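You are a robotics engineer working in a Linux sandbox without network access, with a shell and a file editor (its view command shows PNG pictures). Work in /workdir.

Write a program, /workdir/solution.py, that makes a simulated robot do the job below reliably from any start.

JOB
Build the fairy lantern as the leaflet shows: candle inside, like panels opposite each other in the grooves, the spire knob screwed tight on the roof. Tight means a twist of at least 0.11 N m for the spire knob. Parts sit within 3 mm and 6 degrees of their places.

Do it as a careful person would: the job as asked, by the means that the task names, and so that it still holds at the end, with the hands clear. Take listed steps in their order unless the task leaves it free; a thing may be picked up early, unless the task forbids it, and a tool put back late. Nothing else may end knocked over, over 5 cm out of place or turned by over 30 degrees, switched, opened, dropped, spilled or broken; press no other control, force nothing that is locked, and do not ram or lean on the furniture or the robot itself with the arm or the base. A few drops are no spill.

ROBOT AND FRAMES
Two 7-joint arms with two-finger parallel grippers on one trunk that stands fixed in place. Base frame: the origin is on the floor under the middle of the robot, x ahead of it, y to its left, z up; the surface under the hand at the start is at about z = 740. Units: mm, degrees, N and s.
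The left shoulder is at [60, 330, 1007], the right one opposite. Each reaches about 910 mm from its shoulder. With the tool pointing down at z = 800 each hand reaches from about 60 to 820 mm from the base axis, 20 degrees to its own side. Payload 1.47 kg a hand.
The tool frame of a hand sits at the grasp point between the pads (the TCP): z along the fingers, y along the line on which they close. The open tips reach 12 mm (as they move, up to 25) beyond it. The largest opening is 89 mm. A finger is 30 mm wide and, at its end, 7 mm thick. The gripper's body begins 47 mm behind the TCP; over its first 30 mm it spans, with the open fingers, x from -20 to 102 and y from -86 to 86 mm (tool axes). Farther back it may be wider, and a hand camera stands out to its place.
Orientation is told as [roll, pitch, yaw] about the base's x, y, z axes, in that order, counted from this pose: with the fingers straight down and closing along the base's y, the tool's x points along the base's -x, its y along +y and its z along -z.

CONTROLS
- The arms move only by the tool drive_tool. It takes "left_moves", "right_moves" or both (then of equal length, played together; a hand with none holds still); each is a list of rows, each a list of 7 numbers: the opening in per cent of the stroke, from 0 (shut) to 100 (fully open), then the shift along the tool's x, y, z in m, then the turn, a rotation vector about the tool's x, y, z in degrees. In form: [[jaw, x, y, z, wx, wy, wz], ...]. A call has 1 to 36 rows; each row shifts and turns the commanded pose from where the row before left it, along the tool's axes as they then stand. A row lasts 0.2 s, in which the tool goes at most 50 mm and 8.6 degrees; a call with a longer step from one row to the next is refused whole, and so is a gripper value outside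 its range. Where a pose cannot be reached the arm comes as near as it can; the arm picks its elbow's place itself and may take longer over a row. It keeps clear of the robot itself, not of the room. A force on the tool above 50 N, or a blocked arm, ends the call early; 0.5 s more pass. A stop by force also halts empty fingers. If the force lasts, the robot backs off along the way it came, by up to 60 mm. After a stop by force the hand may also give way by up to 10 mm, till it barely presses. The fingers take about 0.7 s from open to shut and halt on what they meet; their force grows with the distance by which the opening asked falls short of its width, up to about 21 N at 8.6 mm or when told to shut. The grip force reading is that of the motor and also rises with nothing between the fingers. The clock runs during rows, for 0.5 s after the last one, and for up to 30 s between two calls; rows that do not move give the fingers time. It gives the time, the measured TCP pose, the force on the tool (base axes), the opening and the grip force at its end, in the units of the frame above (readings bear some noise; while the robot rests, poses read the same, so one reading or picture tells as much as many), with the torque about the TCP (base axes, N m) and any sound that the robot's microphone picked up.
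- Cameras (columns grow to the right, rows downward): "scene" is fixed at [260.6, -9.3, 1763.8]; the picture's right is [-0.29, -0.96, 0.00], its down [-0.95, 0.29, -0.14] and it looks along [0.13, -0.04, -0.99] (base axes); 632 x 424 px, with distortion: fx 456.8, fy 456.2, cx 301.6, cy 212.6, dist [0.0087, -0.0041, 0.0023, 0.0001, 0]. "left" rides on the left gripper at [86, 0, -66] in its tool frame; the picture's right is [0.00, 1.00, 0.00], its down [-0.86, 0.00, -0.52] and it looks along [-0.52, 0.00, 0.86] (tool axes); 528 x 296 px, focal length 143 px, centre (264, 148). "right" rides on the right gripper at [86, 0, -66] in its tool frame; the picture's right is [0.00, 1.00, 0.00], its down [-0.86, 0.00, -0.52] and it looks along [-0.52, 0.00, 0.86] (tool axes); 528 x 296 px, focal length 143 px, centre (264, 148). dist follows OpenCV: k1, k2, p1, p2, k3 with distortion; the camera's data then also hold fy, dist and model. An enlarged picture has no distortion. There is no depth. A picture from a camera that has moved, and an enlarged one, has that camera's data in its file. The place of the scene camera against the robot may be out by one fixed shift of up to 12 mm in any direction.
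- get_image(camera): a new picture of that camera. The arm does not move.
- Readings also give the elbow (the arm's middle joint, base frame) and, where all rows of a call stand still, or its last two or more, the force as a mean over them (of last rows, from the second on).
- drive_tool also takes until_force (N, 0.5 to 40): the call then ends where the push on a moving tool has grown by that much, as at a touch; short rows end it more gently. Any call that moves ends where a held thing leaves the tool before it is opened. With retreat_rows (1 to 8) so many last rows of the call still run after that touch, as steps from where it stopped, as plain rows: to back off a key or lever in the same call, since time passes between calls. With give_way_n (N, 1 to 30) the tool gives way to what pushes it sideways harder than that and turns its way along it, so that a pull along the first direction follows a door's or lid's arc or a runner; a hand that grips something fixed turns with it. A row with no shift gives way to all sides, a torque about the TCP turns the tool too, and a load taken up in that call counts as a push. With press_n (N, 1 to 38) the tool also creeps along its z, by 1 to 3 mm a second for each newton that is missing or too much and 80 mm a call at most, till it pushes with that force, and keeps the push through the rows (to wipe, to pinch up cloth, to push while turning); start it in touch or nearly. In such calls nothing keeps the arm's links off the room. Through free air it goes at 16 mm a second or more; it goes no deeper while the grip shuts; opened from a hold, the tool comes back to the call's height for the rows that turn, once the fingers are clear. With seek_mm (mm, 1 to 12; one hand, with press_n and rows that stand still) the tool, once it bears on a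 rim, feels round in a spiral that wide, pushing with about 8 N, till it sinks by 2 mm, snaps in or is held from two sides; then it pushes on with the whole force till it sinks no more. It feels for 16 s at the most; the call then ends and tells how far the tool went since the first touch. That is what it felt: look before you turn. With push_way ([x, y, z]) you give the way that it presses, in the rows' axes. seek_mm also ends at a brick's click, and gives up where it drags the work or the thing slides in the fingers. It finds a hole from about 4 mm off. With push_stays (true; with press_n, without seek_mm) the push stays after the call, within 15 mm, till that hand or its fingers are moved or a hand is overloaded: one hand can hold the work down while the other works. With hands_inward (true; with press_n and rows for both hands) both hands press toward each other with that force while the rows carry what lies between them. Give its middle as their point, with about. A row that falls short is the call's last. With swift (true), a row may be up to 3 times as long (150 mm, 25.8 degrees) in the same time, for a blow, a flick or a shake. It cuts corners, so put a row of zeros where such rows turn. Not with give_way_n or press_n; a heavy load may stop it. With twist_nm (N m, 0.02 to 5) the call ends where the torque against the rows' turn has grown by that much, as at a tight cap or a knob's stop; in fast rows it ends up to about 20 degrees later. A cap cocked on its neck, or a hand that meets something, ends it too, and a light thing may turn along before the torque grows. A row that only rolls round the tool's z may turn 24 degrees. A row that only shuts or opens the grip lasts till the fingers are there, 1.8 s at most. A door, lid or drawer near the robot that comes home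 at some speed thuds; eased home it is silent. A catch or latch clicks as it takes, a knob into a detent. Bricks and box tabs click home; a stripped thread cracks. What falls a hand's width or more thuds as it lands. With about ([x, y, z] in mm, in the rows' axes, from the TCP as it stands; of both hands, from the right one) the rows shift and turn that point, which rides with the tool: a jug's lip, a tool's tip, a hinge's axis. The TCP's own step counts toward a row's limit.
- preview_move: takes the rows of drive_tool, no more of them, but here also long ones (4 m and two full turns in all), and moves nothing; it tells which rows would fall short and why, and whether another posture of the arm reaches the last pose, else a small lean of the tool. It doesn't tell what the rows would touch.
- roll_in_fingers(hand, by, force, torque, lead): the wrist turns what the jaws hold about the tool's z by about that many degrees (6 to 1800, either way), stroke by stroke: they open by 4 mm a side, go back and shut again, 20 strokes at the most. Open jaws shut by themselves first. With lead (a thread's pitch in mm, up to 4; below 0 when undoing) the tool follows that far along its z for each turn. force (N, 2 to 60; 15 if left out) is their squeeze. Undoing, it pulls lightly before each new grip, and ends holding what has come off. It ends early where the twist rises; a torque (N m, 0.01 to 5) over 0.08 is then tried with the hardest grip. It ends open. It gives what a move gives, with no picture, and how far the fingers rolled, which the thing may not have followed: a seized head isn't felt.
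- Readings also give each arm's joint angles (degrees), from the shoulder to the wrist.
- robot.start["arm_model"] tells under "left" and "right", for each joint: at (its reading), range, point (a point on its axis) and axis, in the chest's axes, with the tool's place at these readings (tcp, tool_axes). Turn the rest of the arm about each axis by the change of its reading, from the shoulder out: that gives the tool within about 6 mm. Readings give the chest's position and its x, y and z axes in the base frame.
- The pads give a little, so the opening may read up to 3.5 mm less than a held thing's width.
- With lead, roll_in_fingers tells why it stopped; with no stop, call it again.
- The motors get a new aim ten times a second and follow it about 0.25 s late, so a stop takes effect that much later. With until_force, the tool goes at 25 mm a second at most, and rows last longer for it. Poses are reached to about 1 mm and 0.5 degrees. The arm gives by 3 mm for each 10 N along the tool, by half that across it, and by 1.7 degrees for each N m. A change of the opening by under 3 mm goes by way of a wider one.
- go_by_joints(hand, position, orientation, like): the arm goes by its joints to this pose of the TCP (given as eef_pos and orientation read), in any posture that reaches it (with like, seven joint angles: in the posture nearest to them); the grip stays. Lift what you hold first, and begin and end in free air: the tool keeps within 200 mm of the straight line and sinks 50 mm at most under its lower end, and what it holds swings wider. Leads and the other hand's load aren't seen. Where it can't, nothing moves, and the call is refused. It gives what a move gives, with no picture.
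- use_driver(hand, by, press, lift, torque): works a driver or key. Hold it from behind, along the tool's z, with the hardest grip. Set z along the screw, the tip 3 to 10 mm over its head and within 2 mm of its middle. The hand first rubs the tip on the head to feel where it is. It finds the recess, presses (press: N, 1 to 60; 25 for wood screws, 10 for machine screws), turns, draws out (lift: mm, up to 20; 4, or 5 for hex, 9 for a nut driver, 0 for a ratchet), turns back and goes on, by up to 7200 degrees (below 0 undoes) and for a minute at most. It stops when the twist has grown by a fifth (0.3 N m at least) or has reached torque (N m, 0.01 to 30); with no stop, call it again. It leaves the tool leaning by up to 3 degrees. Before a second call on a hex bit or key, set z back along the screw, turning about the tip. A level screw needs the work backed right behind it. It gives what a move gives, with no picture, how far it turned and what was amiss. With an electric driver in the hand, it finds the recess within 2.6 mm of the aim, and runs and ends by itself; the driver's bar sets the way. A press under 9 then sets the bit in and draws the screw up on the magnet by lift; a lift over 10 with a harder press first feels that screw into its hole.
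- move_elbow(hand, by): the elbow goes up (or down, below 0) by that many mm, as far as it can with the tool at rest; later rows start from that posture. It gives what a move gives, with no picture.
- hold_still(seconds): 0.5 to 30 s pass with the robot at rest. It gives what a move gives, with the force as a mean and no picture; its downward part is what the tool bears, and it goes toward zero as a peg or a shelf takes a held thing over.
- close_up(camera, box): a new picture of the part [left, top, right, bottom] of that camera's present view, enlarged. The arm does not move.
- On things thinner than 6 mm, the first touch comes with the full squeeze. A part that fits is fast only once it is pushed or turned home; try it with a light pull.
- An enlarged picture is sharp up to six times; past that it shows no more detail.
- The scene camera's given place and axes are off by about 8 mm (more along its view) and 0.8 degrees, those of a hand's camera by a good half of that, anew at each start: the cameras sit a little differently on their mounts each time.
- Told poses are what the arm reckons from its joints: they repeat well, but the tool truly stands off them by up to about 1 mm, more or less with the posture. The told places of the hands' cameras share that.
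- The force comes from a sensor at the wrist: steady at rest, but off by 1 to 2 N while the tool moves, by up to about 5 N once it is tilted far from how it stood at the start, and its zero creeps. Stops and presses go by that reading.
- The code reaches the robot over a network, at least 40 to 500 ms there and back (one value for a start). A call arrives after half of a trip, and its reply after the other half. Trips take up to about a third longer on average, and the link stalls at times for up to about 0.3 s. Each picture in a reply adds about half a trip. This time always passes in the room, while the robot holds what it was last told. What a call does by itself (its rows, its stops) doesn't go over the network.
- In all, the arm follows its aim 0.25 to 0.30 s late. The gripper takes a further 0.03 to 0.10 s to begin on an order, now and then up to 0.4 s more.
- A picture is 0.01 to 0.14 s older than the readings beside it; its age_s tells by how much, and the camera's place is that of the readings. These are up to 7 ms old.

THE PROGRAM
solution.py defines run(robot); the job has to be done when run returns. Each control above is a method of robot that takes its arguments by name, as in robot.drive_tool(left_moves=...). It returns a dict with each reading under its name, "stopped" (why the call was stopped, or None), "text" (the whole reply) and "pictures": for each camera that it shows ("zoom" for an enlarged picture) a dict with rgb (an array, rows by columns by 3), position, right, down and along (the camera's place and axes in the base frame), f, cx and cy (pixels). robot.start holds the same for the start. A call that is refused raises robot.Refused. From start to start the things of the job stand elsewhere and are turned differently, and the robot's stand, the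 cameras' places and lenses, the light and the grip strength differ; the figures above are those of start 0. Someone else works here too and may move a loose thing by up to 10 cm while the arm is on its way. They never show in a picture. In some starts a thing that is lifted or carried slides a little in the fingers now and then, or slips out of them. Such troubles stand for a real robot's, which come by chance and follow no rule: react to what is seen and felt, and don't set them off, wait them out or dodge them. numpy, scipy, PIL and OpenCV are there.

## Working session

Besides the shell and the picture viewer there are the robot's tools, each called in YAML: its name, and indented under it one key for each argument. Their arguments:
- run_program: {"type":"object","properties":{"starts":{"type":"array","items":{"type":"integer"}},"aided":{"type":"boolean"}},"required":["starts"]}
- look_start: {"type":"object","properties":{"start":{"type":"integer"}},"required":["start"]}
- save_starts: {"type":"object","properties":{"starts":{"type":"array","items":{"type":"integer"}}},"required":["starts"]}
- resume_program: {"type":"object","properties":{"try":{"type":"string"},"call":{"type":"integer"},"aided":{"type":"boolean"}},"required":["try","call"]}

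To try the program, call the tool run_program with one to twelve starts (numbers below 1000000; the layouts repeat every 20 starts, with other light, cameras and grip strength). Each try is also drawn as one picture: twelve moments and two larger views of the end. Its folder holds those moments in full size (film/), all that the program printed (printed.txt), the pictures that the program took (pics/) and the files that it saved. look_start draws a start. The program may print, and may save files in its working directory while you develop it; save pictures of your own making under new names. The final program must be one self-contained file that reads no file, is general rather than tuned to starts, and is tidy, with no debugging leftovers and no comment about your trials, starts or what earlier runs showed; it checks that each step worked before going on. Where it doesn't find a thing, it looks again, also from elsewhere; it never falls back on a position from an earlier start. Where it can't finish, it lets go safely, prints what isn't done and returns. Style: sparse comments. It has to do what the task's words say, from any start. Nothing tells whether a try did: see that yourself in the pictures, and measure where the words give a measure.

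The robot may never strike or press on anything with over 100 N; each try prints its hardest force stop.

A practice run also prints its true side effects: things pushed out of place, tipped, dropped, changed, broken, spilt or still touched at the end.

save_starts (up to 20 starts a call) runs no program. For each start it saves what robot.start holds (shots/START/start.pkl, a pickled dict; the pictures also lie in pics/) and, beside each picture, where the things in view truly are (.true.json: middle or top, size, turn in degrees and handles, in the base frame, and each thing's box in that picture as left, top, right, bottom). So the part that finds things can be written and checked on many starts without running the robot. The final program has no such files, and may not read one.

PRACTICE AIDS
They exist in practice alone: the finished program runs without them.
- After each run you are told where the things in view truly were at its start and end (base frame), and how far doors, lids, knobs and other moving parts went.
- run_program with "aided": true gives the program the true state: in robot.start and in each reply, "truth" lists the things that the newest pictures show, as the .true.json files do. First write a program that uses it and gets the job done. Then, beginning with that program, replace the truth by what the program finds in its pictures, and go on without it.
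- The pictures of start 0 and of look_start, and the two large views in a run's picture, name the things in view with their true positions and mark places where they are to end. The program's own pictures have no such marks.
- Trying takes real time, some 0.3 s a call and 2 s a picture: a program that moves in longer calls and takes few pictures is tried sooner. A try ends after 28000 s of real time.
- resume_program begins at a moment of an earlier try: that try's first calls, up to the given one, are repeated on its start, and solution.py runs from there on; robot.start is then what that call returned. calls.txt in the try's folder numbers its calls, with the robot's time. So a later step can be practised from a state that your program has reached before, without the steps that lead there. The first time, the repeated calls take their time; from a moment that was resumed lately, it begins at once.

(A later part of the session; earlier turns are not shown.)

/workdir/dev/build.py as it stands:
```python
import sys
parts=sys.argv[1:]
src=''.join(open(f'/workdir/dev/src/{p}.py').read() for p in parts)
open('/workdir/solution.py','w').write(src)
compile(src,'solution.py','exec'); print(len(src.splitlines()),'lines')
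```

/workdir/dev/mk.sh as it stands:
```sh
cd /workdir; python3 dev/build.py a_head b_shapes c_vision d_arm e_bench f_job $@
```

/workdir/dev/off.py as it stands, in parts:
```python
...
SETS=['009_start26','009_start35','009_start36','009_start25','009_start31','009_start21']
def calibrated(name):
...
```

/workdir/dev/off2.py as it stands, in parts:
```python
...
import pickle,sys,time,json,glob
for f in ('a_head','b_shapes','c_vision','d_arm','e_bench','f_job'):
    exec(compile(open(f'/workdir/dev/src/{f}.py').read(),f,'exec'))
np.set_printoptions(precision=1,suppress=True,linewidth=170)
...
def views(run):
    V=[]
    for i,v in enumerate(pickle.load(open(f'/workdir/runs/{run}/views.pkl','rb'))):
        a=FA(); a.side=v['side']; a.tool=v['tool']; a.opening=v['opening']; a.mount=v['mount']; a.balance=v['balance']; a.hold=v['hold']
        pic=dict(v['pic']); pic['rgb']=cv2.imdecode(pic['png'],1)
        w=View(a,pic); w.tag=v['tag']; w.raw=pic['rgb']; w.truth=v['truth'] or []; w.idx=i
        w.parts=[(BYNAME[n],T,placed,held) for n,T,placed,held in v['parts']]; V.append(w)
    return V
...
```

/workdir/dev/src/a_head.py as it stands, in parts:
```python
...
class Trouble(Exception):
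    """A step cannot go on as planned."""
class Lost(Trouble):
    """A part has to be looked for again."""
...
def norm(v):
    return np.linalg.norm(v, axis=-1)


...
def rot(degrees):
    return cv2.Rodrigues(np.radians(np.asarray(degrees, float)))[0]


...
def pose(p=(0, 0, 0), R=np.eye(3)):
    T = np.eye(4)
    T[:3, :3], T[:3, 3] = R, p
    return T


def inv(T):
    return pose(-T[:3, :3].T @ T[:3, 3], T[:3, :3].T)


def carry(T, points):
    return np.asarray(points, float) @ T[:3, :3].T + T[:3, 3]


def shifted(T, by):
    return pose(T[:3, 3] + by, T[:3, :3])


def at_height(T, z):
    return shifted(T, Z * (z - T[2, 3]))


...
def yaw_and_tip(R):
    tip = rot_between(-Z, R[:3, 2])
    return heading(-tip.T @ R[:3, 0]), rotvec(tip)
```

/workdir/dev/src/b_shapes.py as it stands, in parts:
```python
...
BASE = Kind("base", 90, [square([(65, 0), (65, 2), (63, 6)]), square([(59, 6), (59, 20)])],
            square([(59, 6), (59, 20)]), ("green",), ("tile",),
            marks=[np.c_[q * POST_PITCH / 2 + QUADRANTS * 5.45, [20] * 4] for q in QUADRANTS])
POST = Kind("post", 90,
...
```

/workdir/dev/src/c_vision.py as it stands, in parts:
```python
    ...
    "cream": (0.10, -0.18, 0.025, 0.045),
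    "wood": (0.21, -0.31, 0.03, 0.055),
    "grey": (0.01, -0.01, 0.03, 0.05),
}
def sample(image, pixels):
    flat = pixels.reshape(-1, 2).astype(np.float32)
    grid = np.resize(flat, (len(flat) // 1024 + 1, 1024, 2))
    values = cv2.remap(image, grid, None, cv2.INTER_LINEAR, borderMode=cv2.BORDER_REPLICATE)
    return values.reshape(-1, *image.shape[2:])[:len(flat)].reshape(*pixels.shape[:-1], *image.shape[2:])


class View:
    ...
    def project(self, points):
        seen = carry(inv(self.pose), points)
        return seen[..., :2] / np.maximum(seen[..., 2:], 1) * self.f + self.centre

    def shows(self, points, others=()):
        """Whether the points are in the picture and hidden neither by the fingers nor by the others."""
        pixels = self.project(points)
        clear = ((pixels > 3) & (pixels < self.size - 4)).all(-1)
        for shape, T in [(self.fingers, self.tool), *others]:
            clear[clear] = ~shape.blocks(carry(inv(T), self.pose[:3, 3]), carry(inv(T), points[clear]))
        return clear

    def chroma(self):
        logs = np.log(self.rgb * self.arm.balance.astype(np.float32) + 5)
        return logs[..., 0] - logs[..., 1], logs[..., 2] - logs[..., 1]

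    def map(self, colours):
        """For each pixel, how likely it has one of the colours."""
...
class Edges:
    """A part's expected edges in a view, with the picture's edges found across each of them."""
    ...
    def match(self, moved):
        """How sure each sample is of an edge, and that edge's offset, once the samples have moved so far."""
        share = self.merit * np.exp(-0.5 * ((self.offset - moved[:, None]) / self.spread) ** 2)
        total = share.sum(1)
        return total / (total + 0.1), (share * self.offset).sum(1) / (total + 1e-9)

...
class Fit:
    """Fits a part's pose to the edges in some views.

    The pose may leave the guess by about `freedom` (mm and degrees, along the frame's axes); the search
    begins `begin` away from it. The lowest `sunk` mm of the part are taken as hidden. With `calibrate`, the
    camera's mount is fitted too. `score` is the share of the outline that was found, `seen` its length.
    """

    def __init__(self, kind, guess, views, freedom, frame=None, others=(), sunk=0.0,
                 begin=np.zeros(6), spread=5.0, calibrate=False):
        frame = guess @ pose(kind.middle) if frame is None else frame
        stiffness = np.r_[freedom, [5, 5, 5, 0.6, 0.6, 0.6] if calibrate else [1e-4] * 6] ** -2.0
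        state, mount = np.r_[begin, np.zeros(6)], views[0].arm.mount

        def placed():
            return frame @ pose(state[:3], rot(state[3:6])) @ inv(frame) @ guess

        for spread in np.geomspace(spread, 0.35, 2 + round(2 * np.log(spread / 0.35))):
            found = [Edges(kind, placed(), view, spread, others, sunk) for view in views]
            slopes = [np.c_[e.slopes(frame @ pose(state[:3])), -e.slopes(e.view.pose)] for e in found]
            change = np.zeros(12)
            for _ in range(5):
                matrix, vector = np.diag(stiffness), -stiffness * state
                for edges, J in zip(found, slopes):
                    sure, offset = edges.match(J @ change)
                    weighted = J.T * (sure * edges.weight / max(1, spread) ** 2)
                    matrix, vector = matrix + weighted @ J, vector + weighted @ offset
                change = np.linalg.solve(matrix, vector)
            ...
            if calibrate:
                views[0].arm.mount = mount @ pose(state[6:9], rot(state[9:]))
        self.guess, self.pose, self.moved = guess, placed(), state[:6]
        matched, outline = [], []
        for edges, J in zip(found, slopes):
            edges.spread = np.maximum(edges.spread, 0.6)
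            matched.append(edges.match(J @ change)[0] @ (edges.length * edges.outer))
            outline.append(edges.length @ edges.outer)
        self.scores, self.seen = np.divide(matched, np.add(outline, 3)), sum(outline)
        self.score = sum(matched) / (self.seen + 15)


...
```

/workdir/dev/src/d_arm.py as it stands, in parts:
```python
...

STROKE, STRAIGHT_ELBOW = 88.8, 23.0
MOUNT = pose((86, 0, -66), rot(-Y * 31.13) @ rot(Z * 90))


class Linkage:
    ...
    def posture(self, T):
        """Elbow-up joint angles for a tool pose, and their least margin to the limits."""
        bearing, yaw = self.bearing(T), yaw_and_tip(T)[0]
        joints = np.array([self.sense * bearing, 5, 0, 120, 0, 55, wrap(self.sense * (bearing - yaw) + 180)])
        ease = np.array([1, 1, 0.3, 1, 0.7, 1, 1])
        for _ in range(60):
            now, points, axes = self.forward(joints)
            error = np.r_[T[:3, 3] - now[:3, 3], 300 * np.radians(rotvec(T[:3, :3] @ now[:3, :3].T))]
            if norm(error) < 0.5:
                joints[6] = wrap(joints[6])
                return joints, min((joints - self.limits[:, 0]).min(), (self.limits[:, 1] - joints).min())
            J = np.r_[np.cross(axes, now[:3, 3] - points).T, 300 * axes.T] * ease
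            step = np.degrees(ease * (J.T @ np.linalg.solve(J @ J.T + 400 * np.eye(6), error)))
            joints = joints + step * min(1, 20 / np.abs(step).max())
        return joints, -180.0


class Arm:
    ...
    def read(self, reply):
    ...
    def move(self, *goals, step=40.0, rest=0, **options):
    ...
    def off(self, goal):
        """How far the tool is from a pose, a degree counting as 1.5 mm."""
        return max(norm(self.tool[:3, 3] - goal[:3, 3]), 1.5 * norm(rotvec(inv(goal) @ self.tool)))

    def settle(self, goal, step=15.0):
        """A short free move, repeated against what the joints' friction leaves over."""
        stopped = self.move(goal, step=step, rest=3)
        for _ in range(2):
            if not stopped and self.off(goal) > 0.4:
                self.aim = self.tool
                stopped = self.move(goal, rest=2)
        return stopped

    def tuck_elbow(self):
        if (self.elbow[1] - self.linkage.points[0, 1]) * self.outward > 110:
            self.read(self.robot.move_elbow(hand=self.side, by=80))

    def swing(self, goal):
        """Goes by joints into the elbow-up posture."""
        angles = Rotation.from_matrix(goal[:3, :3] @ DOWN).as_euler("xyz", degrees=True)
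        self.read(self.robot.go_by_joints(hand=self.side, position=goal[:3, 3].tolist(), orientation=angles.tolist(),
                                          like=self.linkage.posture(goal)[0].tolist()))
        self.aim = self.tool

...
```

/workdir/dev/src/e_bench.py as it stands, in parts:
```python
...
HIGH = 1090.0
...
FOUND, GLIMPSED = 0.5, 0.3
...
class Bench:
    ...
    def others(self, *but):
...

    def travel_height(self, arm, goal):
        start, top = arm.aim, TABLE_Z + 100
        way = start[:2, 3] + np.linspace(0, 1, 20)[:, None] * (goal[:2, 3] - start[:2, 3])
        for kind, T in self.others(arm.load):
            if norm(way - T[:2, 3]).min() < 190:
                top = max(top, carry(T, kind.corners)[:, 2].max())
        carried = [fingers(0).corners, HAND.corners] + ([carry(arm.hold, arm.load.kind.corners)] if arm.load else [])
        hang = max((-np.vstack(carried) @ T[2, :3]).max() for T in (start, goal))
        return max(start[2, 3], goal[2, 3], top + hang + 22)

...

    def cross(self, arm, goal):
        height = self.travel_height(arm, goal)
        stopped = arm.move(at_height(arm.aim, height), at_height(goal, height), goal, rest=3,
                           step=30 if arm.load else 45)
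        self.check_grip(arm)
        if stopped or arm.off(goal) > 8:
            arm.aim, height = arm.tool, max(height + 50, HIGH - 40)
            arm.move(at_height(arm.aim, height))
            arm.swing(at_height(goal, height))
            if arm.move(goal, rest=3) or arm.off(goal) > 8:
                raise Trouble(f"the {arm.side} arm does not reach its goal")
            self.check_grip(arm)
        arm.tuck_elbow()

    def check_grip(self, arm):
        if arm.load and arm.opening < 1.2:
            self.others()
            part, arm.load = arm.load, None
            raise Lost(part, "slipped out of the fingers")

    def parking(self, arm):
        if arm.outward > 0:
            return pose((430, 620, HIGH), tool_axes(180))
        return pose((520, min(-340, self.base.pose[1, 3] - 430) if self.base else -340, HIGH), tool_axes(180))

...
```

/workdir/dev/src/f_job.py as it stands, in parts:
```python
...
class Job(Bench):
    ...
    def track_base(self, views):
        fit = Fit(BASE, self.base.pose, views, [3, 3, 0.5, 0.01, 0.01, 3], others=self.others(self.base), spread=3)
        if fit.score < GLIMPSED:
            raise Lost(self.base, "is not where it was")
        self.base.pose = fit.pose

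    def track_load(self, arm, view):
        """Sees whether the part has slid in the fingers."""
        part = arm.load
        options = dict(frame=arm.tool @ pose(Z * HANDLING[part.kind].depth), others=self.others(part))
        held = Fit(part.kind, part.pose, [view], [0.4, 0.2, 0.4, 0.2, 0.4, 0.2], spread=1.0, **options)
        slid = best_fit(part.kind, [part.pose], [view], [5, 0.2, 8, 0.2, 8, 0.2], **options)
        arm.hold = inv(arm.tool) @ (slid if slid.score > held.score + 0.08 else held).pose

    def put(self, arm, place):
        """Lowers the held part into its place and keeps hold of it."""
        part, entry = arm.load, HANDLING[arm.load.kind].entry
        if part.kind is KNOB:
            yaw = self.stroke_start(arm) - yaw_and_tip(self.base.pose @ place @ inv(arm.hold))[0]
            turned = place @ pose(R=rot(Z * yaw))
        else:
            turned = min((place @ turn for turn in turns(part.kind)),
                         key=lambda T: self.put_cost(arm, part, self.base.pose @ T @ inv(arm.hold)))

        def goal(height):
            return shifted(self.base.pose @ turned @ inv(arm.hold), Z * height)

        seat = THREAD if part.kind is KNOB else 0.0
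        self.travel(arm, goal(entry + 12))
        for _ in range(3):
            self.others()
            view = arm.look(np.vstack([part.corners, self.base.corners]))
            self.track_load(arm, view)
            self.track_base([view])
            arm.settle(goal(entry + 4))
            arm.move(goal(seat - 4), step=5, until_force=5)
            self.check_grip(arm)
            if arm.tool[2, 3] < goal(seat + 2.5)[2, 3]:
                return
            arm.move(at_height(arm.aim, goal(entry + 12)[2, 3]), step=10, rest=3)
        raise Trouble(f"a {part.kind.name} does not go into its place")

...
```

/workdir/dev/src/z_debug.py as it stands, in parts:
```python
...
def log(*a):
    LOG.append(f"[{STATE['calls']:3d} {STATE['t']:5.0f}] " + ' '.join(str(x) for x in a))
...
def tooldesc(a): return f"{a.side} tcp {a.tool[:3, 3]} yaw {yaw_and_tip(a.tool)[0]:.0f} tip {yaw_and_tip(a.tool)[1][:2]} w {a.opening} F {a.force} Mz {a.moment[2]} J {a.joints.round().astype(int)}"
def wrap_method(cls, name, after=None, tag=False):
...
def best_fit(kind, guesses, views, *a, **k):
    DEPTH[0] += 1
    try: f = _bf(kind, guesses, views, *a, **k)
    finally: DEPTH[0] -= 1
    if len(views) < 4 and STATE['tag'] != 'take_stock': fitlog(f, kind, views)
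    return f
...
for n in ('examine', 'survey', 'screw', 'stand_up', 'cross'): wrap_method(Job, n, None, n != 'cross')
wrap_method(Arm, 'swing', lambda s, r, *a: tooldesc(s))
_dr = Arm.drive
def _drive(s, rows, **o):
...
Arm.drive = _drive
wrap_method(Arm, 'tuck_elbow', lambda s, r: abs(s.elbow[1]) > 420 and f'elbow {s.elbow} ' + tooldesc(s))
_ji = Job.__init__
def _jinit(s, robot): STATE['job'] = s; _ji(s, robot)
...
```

View /tmp/m1.png

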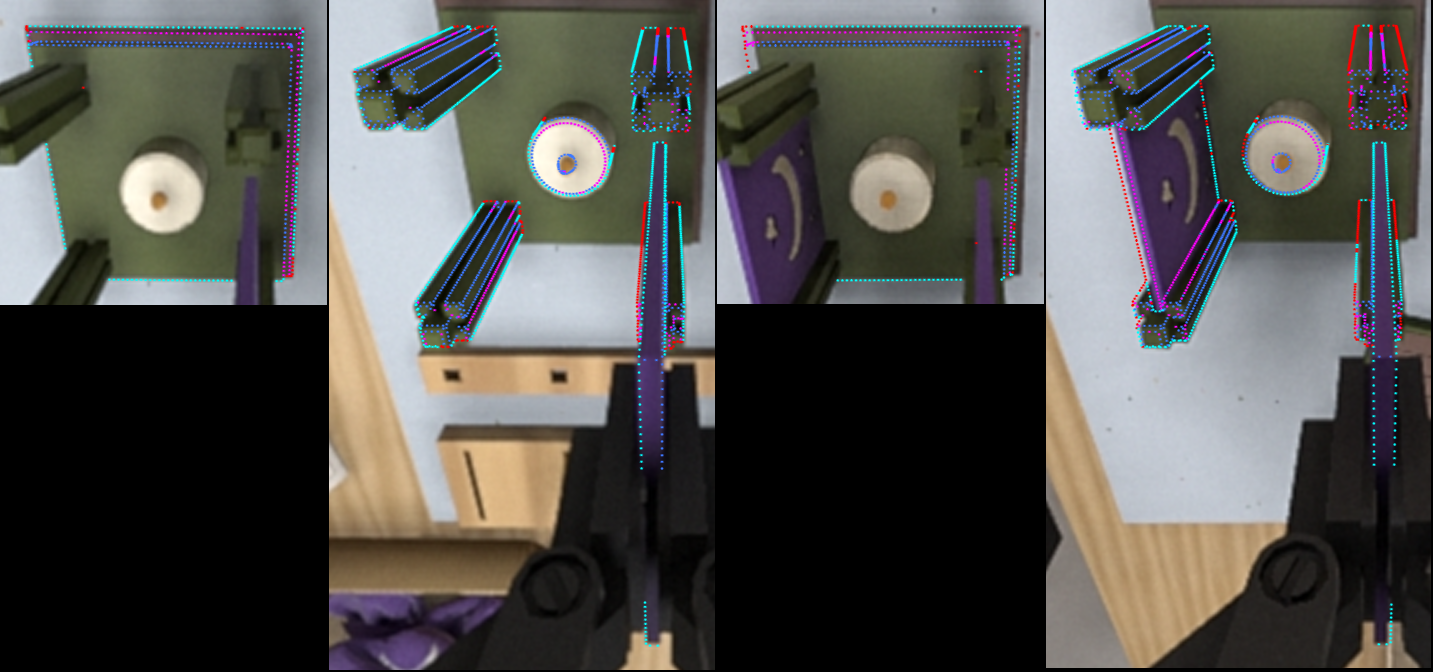

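```bash
cd /workdir; ls -l --time-style=full-iso runs/010_start0 | cut -c24-; cat > /tmp/t.py <<'EOF'
exec(open('/workdir/dev/off2.py').read())
V=views('010_start0')
np.set_printoptions(precision=2)
for i in (7,13,21,27,33,46,53,59,70):
    v=V[i]; O=[(k,T) for k,T,p,h in v.parts]; B=v.parts[0][1]
    ring=carry(B,[np.r_[rot(Z*t)[:2,:2]@(62,s),6.2] for t in (0,90,180,270) for s in range(-55,55,5)])
    ring=ring[v.shows(ring,O)]
    u,w=v.chroma(); px=v.project(ring)
    print(i,len(ring),np.median(sample(v.rgb,px),0),np.percentile(sample(u,px),[10,50,90]),np.percentile(sample(w,px),[10,50,90]),np.median(sample(v.map(BASE.colours),px)))
EOF
python3 /tmp/t.py
cat > /tmp/t2.py <<'EOF'
exec(open('/workdir/dev/off.py').read())
for n in SETS:
    d,arms,V,out,T0=calibrated(n)
    for side in arms:
        U=[];W=[];C=[];M=[]
        for v in V:
            if v.tag=='cal' and v.side==side:
                B=out[side].pose
                ring=carry(B,[np.r_[rot(Z*t)[:2,:2]@(62,s),6.2] for t in (0,90,180,270) for s in range(-55,55,5)])
                ring=ring[v.shows(ring,[(BASE,B)])]; u,w=v.chroma(); px=v.project(ring)
                U+=list(sample(u,px));W+=list(sample(w,px));C+=list(sample(v.rgb,px));M+=list(sample(v.map(BASE.colours),px))
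        print(n,side,np.median(C,0).round(),np.percentile(U,[10,50,90]),np.percentile(W,[10,50,90]),np.percentile(M,[10,50,90]))
EOF
python3 /tmp/t2.py
```

```text
t     7294 1970-01-01 00:00:00.000000000 +0000 calls.txt
t     4096 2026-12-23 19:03:10.371402200 +0000 film
t  1611647 1970-01-01 00:00:00.000000000 +0000 film.png
t    26808 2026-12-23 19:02:50.111302856 +0000 log.txt
t     4096 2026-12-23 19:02:44.752818505 +0000 pics
t      386 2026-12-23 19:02:50.107401459 +0000 printed.txt
t    60635 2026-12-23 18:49:57.443661910 +0000 solution.py
t 18983109 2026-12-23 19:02:50.127401460 +0000 views.pkl
7 22 [75.98 55.98 46.25] [0.29 0.3  0.35] [-0.22 -0.2  -0.18] 0.91954434
13 22 [72.   54.73 48.19] [0.24 0.25 0.3 ] [-0.18 -0.14 -0.12] 0.43019617
21 44 [78.09 66.56 58.72] [0.16 0.18 0.23] [-0.27 -0.15 -0.07] 0.095039
27 44 [50.71 40.97 37.27] [0.17 0.21 0.25] [-0.18 -0.13 -0.09] 0.16977286
33 35 [84.41 70.55 64.43] [0.14 0.18 0.24] [-0.22 -0.13 -0.09] 0.12392723
46 37 [66.85 59.21 51.24] [0.12 0.15 0.17] [-0.19 -0.14 -0.11] 0.070971824
53 44 [70.62 59.92 56.56] [0.16 0.18 0.22] [-0.13 -0.1  -0.08] 0.097996965
59 44 [79.44 70.64 63.16] [0.12 0.17 0.21] [-0.19 -0.11 -0.08] 0.07726289
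70 26 [67.93 55.46 49.73] [-0.02  0.23  0.26] [-0.33 -0.13 -0.1 ] 0.42313853
009_start26 left [78. 64. 59.] [0.13 0.21 0.27] [-0.24 -0.11 -0.08] [0.09 0.18 0.61]
009_start26 right [65. 58. 56.] [-0.01  0.21  0.26] [-0.34 -0.11 -0.08] [0.11 0.24 0.99]
009_start35 left [83. 72. 62.] [0.16 0.2  0.24] [-0.26 -0.16 -0.09] [0.07 0.13 0.36]
009_start35 right [70. 54. 45.] [0.16 0.21 0.25] [-0.25 -0.18 -0.09] [0.08 0.16 0.45]
009_start36 left [67. 58. 46.] [0.14 0.2  0.25] [-0.32 -0.2  -0.1 ] [0.06 0.14 0.6 ]
009_start36 right [70. 59. 53.] [0.18 0.22 0.24] [-0.14 -0.12 -0.09] [0.1  0.22 0.37]
009_start25 left [73. 64. 54.] [0.16 0.19 0.23] [-0.25 -0.18 -0.08] [0.06 0.11 0.24]
009_start25 right [86. 69. 63.] [-0.    0.2   0.25] [-0.35 -0.13 -0.09] [0.11 0.35 0.99]
009_start31 left [98. 83. 73.] [0.02 0.2  0.26] [-0.31 -0.14 -0.09] [0.08 0.22 0.96]
009_start31 right [89. 71. 61.] [0.18 0.22 0.26] [-0.16 -0.11 -0.08] [0.09 0.2  0.52]
009_start21 left [77. 64. 57.] [0.19 0.21 0.26] [-0.15 -0.11 -0.09] [0.1  0.18 0.59]
009_start21 right [81. 70. 57.] [0.16 0.2  0.23] [-0.27 -0.16 -0.08] [0.07 0.13 0.26]
```

```bash
cd /workdir; for d in runs/009_* runs/008_*; do echo $d $(stat -c '%y' $d/solution.py | cut -c12-19) $(stat -c '%y' $d/printed.txt | cut -c12-19) $(tail -1 $d/calls.txt | cut -c1-60); done; head -5 runs/010_start0/calls.txt; du -sh runs; df -h /workdir | tail -1
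```

```text
runs/009_start21 18:21:41 18:25:23 72 168.2 s preview_move
runs/009_start25 18:23:10 18:25:54 72 136.6 s preview_move
runs/009_start26 18:21:44 18:25:25 72 158.0 s preview_move
runs/009_start31 18:21:39 18:25:00 74 145.1 s preview_move
runs/009_start35 18:23:13 18:26:00 72 141.1 s preview_move
runs/009_start36 18:21:41 18:24:53 72 136.6 s preview_move
runs/008_start6 18:07:22 18:09:03 78 136.9 s drive_tool
runs/008_start8 18:07:22 18:09:08 78 153.3 s drive_tool
1 1.0 s drive_tool
2 4.0 s go_by_joints
3 4.8 s drive_tool
4 8.3 s go_by_joints
5 12.9 s drive_tool
322M	runs
/dev/vda        252G  1.8G   80G   3% /
```

```bash
cd /workdir; python3 - <<'EOF'
def sub(f,a,b):
    p=f'/workdir/dev/src/{f}.py'; s=open(p).read(); assert s.count(a)==1,(f,a,s.count(a)); open(p,'w').write(s.replace(a,b))
sub('c_vision','''    "wood": (0.21, -0.31, 0.03, 0.055),
''','''    "brown": (0.20, -0.13, 0.035, 0.04),
    "wood": (0.21, -0.31, 0.03, 0.055),
''')
sub('b_shapes','("green",), ("tile",),\n            marks','("green",), ("brown", "tile"),\n            marks')
sub('c_vision','''    begins `begin` away from it. The lowest `sunk` mm of the part are taken as hidden. With `calibrate`, the
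    camera's mount is fitted too. `score` is the share of the outline that was found, `seen` its length.
    """

    def __init__(self, kind, guess, views, freedom, frame=None, others=(), sunk=0.0,
                 begin=np.zeros(6), spread=5.0, calibrate=False):''','''    begins `begin` away from it. The lowest `sunk` mm of the part are taken as hidden. `riders` are the kinds
    and places of parts that move with it. With `calibrate`, the camera's mount is fitted too. `score` is the
    share of the outline that was found, `seen` its length.
    """

    def __init__(self, kind, guess, views, freedom, frame=None, others=(), sunk=0.0, riders=(),
                 begin=np.zeros(6), spread=5.0, calibrate=False):''')
sub('c_vision','''            found = [Edges(kind, placed(), view, spread, others, sunk) for view in views]
''','''            group = [(kind, placed())] + [(rider, placed() @ place) for rider, place in riders]
            found = [Edges(*member, view, spread, [*others, *group[:k], *group[k + 1:]], sunk)
                     for view in views for k, member in enumerate(group)]
''')
sub('c_vision','''        self.scores, self.seen = np.divide(matched, np.add(outline, 3)), sum(outline)
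''','''        matched, outline = np.reshape([matched, outline], (2, len(views), -1)).sum(2)
        self.scores, self.seen = matched / (outline + 3), sum(outline)
''')
# arm
sub('d_arm','''    def settle(self, goal, step=15.0):
        """A short free move, repeated against what the joints' friction leaves over."""
        stopped = self.move(goal, step=step, rest=3)
        for _ in range(2):
            if not stopped and self.off(goal) > 0.4:
                self.aim = self.tool
                stopped = self.move(goal, rest=2)
        return stopped

    def tuck_elbow(self):
        if (self.elbow[1] - self.linkage.points[0, 1]) * self.outward > 110:
            self.read(self.robot.move_elbow(hand=self.side, by=80))
''','''    def error(self, goal, point):
        """The shift that would bring a point of the tool to where it is at the goal."""
        return carry(goal, point) - carry(self.tool, point)

    def settle(self, goal, point=np.zeros(3)):
        """A short free move, corrected for what the joints' friction leaves over at a point of the tool."""
        stopped = self.move(goal, step=15, rest=2)
        for _ in range(4):
            if not stopped and norm(self.error(goal, point) * (1, 1, 0.3)) > 0.35:
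                stopped = self.move(shifted(self.aim, 0.8 * self.error(goal, point)), rest=1)
        return stopped
''')
sub('d_arm','''                return joints, min((joints - self.limits[:, 0]).min(), (self.limits[:, 1] - joints).min())
''','''                return joints, (np.minimum(joints - self.limits[:, 0], self.limits[:, 1] - joints) * ROOM).min()
''')
sub('d_arm','''STROKE, STRAIGHT_ELBOW = 88.8, 23.0
''','''STROKE, STRAIGHT_ELBOW = 88.8, 23.0
ROOM = np.array([1, 1.5, 1, 1.5, 1, 1.5, 1])
''')
sub('e_bench','''    def cross(self, arm, goal):
        height = self.travel_height(arm, goal)
        stopped = arm.move(at_height(arm.aim, height), at_height(goal, height), goal, rest=3,
                           step=30 if arm.load else 45)
        self.check_grip(arm)
        if stopped or arm.off(goal) > 8:
            arm.aim, height = arm.tool, max(height + 50, HIGH - 40)
            arm.move(at_height(arm.aim, height))
            arm.swing(at_height(goal, height))
            if arm.move(goal, rest=3) or arm.off(goal) > 8:
                raise Trouble(f"the {arm.side} arm does not reach its goal")
            self.check_grip(arm)
        arm.tuck_elbow()
''','''    def cross(self, arm, goal):
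        """Goes straight, or by joints where that keeps the elbow from wandering."""
        clear = self.clear_height(arm, goal)
        low, high = (max(arm.aim[2, 3], goal[2, 3], z) for z in (clear, clear + 50))
        joints, margin = arm.linkage.posture(at_height(goal, high))
        far = not arm.load and margin > 10 and np.abs(joints - arm.joints).max() > 70
        for by_joints in (far, not far):
            try:
                if by_joints:
                    if arm.aim[2, 3] < clear + 49:
                        arm.move(at_height(arm.aim, clear + 50))
                    arm.swing(at_height(goal, max(goal[2, 3], clear + 50)))
                    stopped = arm.move(goal, rest=2)
                else:
                    stopped = arm.move(at_height(arm.aim, low), at_height(goal, low), goal, rest=2,
                                       step=30 if arm.load else 45)
            except self.robot.Refused:
                continue
            self.check_grip(arm)
            if not stopped and arm.off(goal) < 8:
                return
            arm.aim = arm.tool
        raise Trouble(f"the {arm.side} arm does not reach its goal")
''')
sub('e_bench','def travel_height(self, arm, goal):','def clear_height(self, arm, goal):')
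sub('e_bench','        return max(start[2, 3], goal[2, 3], top + hang + 22)','        return top + hang + 22')
sub('e_bench','if norm(way - T[:2, 3]).min() < 190:','if norm(way - T[:2, 3]).min() < 260:')
sub('f_job','''        fit = Fit(BASE, self.base.pose, views, [3, 3, 0.5, 0.01, 0.01, 3], others=self.others(self.base), spread=3)
        if fit.score < GLIMPSED:
            raise Lost(self.base, "is not where it was")
        self.base.pose = fit.pose
''','''        built = [part for part in self.parts if part.place is not None]
        options = dict(others=self.others(self.base, *built), riders=[(part.kind, part.place) for part in built])
        guess, freedom = at_height(self.base.pose, self.board_z), [3, 3, 0.5, 0.01, 0.01, 3]
        fit = Fit(BASE, guess, views, freedom, spread=1.5, **options)
        if fit.score < 0.55:
            fit = max(fit, best_fit(BASE, [guess], views, freedom, **options), key=lambda fit: fit.score)
        if fit.score < 0.4:
            raise Lost(self.base, "is not where it was")
        self.base.pose = fit.pose
''')
sub('f_job','''            arm.settle(goal(entry + 4))
            arm.move(goal(seat - 4), step=5, until_force=5)
            self.check_grip(arm)
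            if arm.tool[2, 3] < goal(seat + 2.5)[2, 3]:
                return
''','''            arm.settle(goal(entry + 4), arm.hold[:3, 3])
            for _ in range(3):
                before = arm.tool[2, 3]
                arm.move(at_height(arm.aim, goal(seat - 4)[2, 3]), step=5, until_force=6)
                self.check_grip(arm)
                if arm.tool[2, 3] < goal(seat + 2.5)[2, 3]:
                    return
                if arm.tool[2, 3] > before - 1 or arm.tool[2, 3] < goal(entry - 25)[2, 3]:
                    break
''')
sub('f_job','''        slid = best_fit(part.kind, [part.pose], [view], [5, 0.2, 8, 0.2, 8, 0.2], **options)
''','''        slid = best_fit(part.kind, [part.pose], [view], [5, 0.2, 8, 0.2, 8, 0.2], **options)
''')
sub('z_debug','''wrap_method(Arm, 'swing', lambda s, r, *a: tooldesc(s))
''','''wrap_method(Arm, 'settle', lambda s, r, goal, point=np.zeros(3): f"err {s.error(goal, point)} cmd {carry(s.aim, point) - carry(goal, point)}")
_off = Arm.off
def _o(s, goal):
    r = _off(s, goal)
    if r > 8: log('MISSED', goal[:3, 3], f'yaw {yaw_and_tip(goal)[0]:.0f}', tooldesc(s))
    return r
Arm.off = _o
''')
sub('z_debug','''wrap_method(Arm, 'tuck_elbow', lambda s, r: abs(s.elbow[1]) > 420 and f'elbow {s.elbow} ' + tooldesc(s))
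''','''''')
EOF
cat > /tmp/t.py <<'EOF'
exec(open('/workdir/dev/off2.py').read())
V=views('010_start0')
for i in (21,27,33,40,46,53,59,60,61,62):
    v=V[i]; B=v.parts[0][1]; B0=pose((445,-15,751))
    O=[(k,T) for k,T,p,h in v.parts if k is not BASE and not p]; R=[(k,inv(B)@T) for k,T,p,h in v.parts if p]
    out=[]
    for sp,d in ((1.5,0),(3,0),(1.5,-4.5),(5,4)):
        t=time.time(); f=Fit(BASE,shifted(B0,X*d),[v],[3,3,.5,.01,.01,3],others=O,spread=sp,riders=R); out.append(f'{f.score:.2f} {f.pose[:3,3]-B0[:3,3]}')
    print(i,v.arm.side,*out,f'{time.time()-t:.2f}s',sep=' | ')
EOF
python3 /tmp/t.py
cat > dev/summ.py <<'EOF'
import sys,re,glob
for d in sys.argv[1:]:
  for run in sorted(glob.glob(f'/workdir/runs/{d}*')):
    L=open(run+'/log.txt').read().split('\n'); print('==',run.split('/')[-1]); line=''
    for l in L:
        t=l[12:] if l.startswith('[') else l
        if re.match(r'(TROUBLE|STOP|REFUSED|SOUND|MISSED|Traceback|find_again|NOTE)',t) or 'Error' in l: 
            if line: print('  ',line); line=''
            print('  ',l[:230])
        elif t.startswith('plan'):
            m=re.match(r'plan (.*) cost (\S+) (\w+) at .* pitch (\d+)',t); plan=f"{m[1].split()[0]}/{m[3][0]}{'/p'+m[4] if m[4]!='0' else ''}/c{float(m[2]):.0f}"; n=0
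        elif 'until_force' in t and t.strip().startswith('drive'): n+=1
        elif t.startswith('put'): line+=f" {plan} x{n} dz{t.split()[2]};"
    print('  ',line, L[-2][:12])
EOF
sh dev/mk.sh z_debug
```

```text
21 | left | 0.86 [0.7 1.  0.1] | 0.86 [0.7 1.  0.1] | 0.86 [0.7 1.  0.1] | 0.86 [0.8 1.  0.1] | 0.02s
27 | left | 0.87 [0.5 1.1 0. ] | 0.87 [0.5 1.1 0. ] | 0.87 [0.5 1.1 0. ] | 0.87 [0.6 1.1 0.1] | 0.06s
33 | left | 0.84 [ 0.3  0.8 -0.1] | 0.84 [ 0.3  0.8 -0.1] | 0.84 [ 0.2  0.8 -0.1] | 0.84 [ 0.3  0.8 -0. ] | 0.09s
40 | left | 0.84 [0.5 0.9 0.2] | 0.84 [0.5 0.9 0.2] | 0.84 [0.4 0.9 0.2] | 0.83 [0.5 0.9 0.2] | 0.12s
46 | right | 0.83 [0.5 0.1 0.2] | 0.83 [0.4 0.1 0.2] | 0.83 [0.4 0.1 0.2] | 0.82 [0.5 0.1 0.2] | 0.13s
53 | left | 0.72 [0.3 0.7 0.1] | 0.72 [0.3 0.7 0.1] | 0.72 [0.2 0.7 0.1] | 0.72 [0.3 0.7 0.1] | 0.20s
59 | right | 0.78 [0.3 0.9 0. ] | 0.78 [0.3 0.9 0. ] | 0.78 [ 0.3  0.9 -0. ] | 0.78 [0.4 0.9 0. ] | 0.17s
60 | right | 0.73 [0.2 0.3 0. ] | 0.73 [0.2 0.3 0. ] | 0.73 [ 0.1  0.3 -0. ] | 0.73 [0.2 0.3 0. ] | 0.15s
61 | right | 0.73 [ 0.1  0.4 -0.1] | 0.73 [ 0.1  0.4 -0.1] | 0.73 [ 0.   0.4 -0.1] | 0.73 [ 0.1  0.4 -0. ] | 0.22s
62 | right | 0.72 [-0.1  0.6 -0.1] | 0.72 [-0.1  0.6 -0.1] | 0.72 [-0.2  0.6 -0.1] | 0.72 [-0.1  0.6 -0.1] | 0.18s
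1337 lines
```

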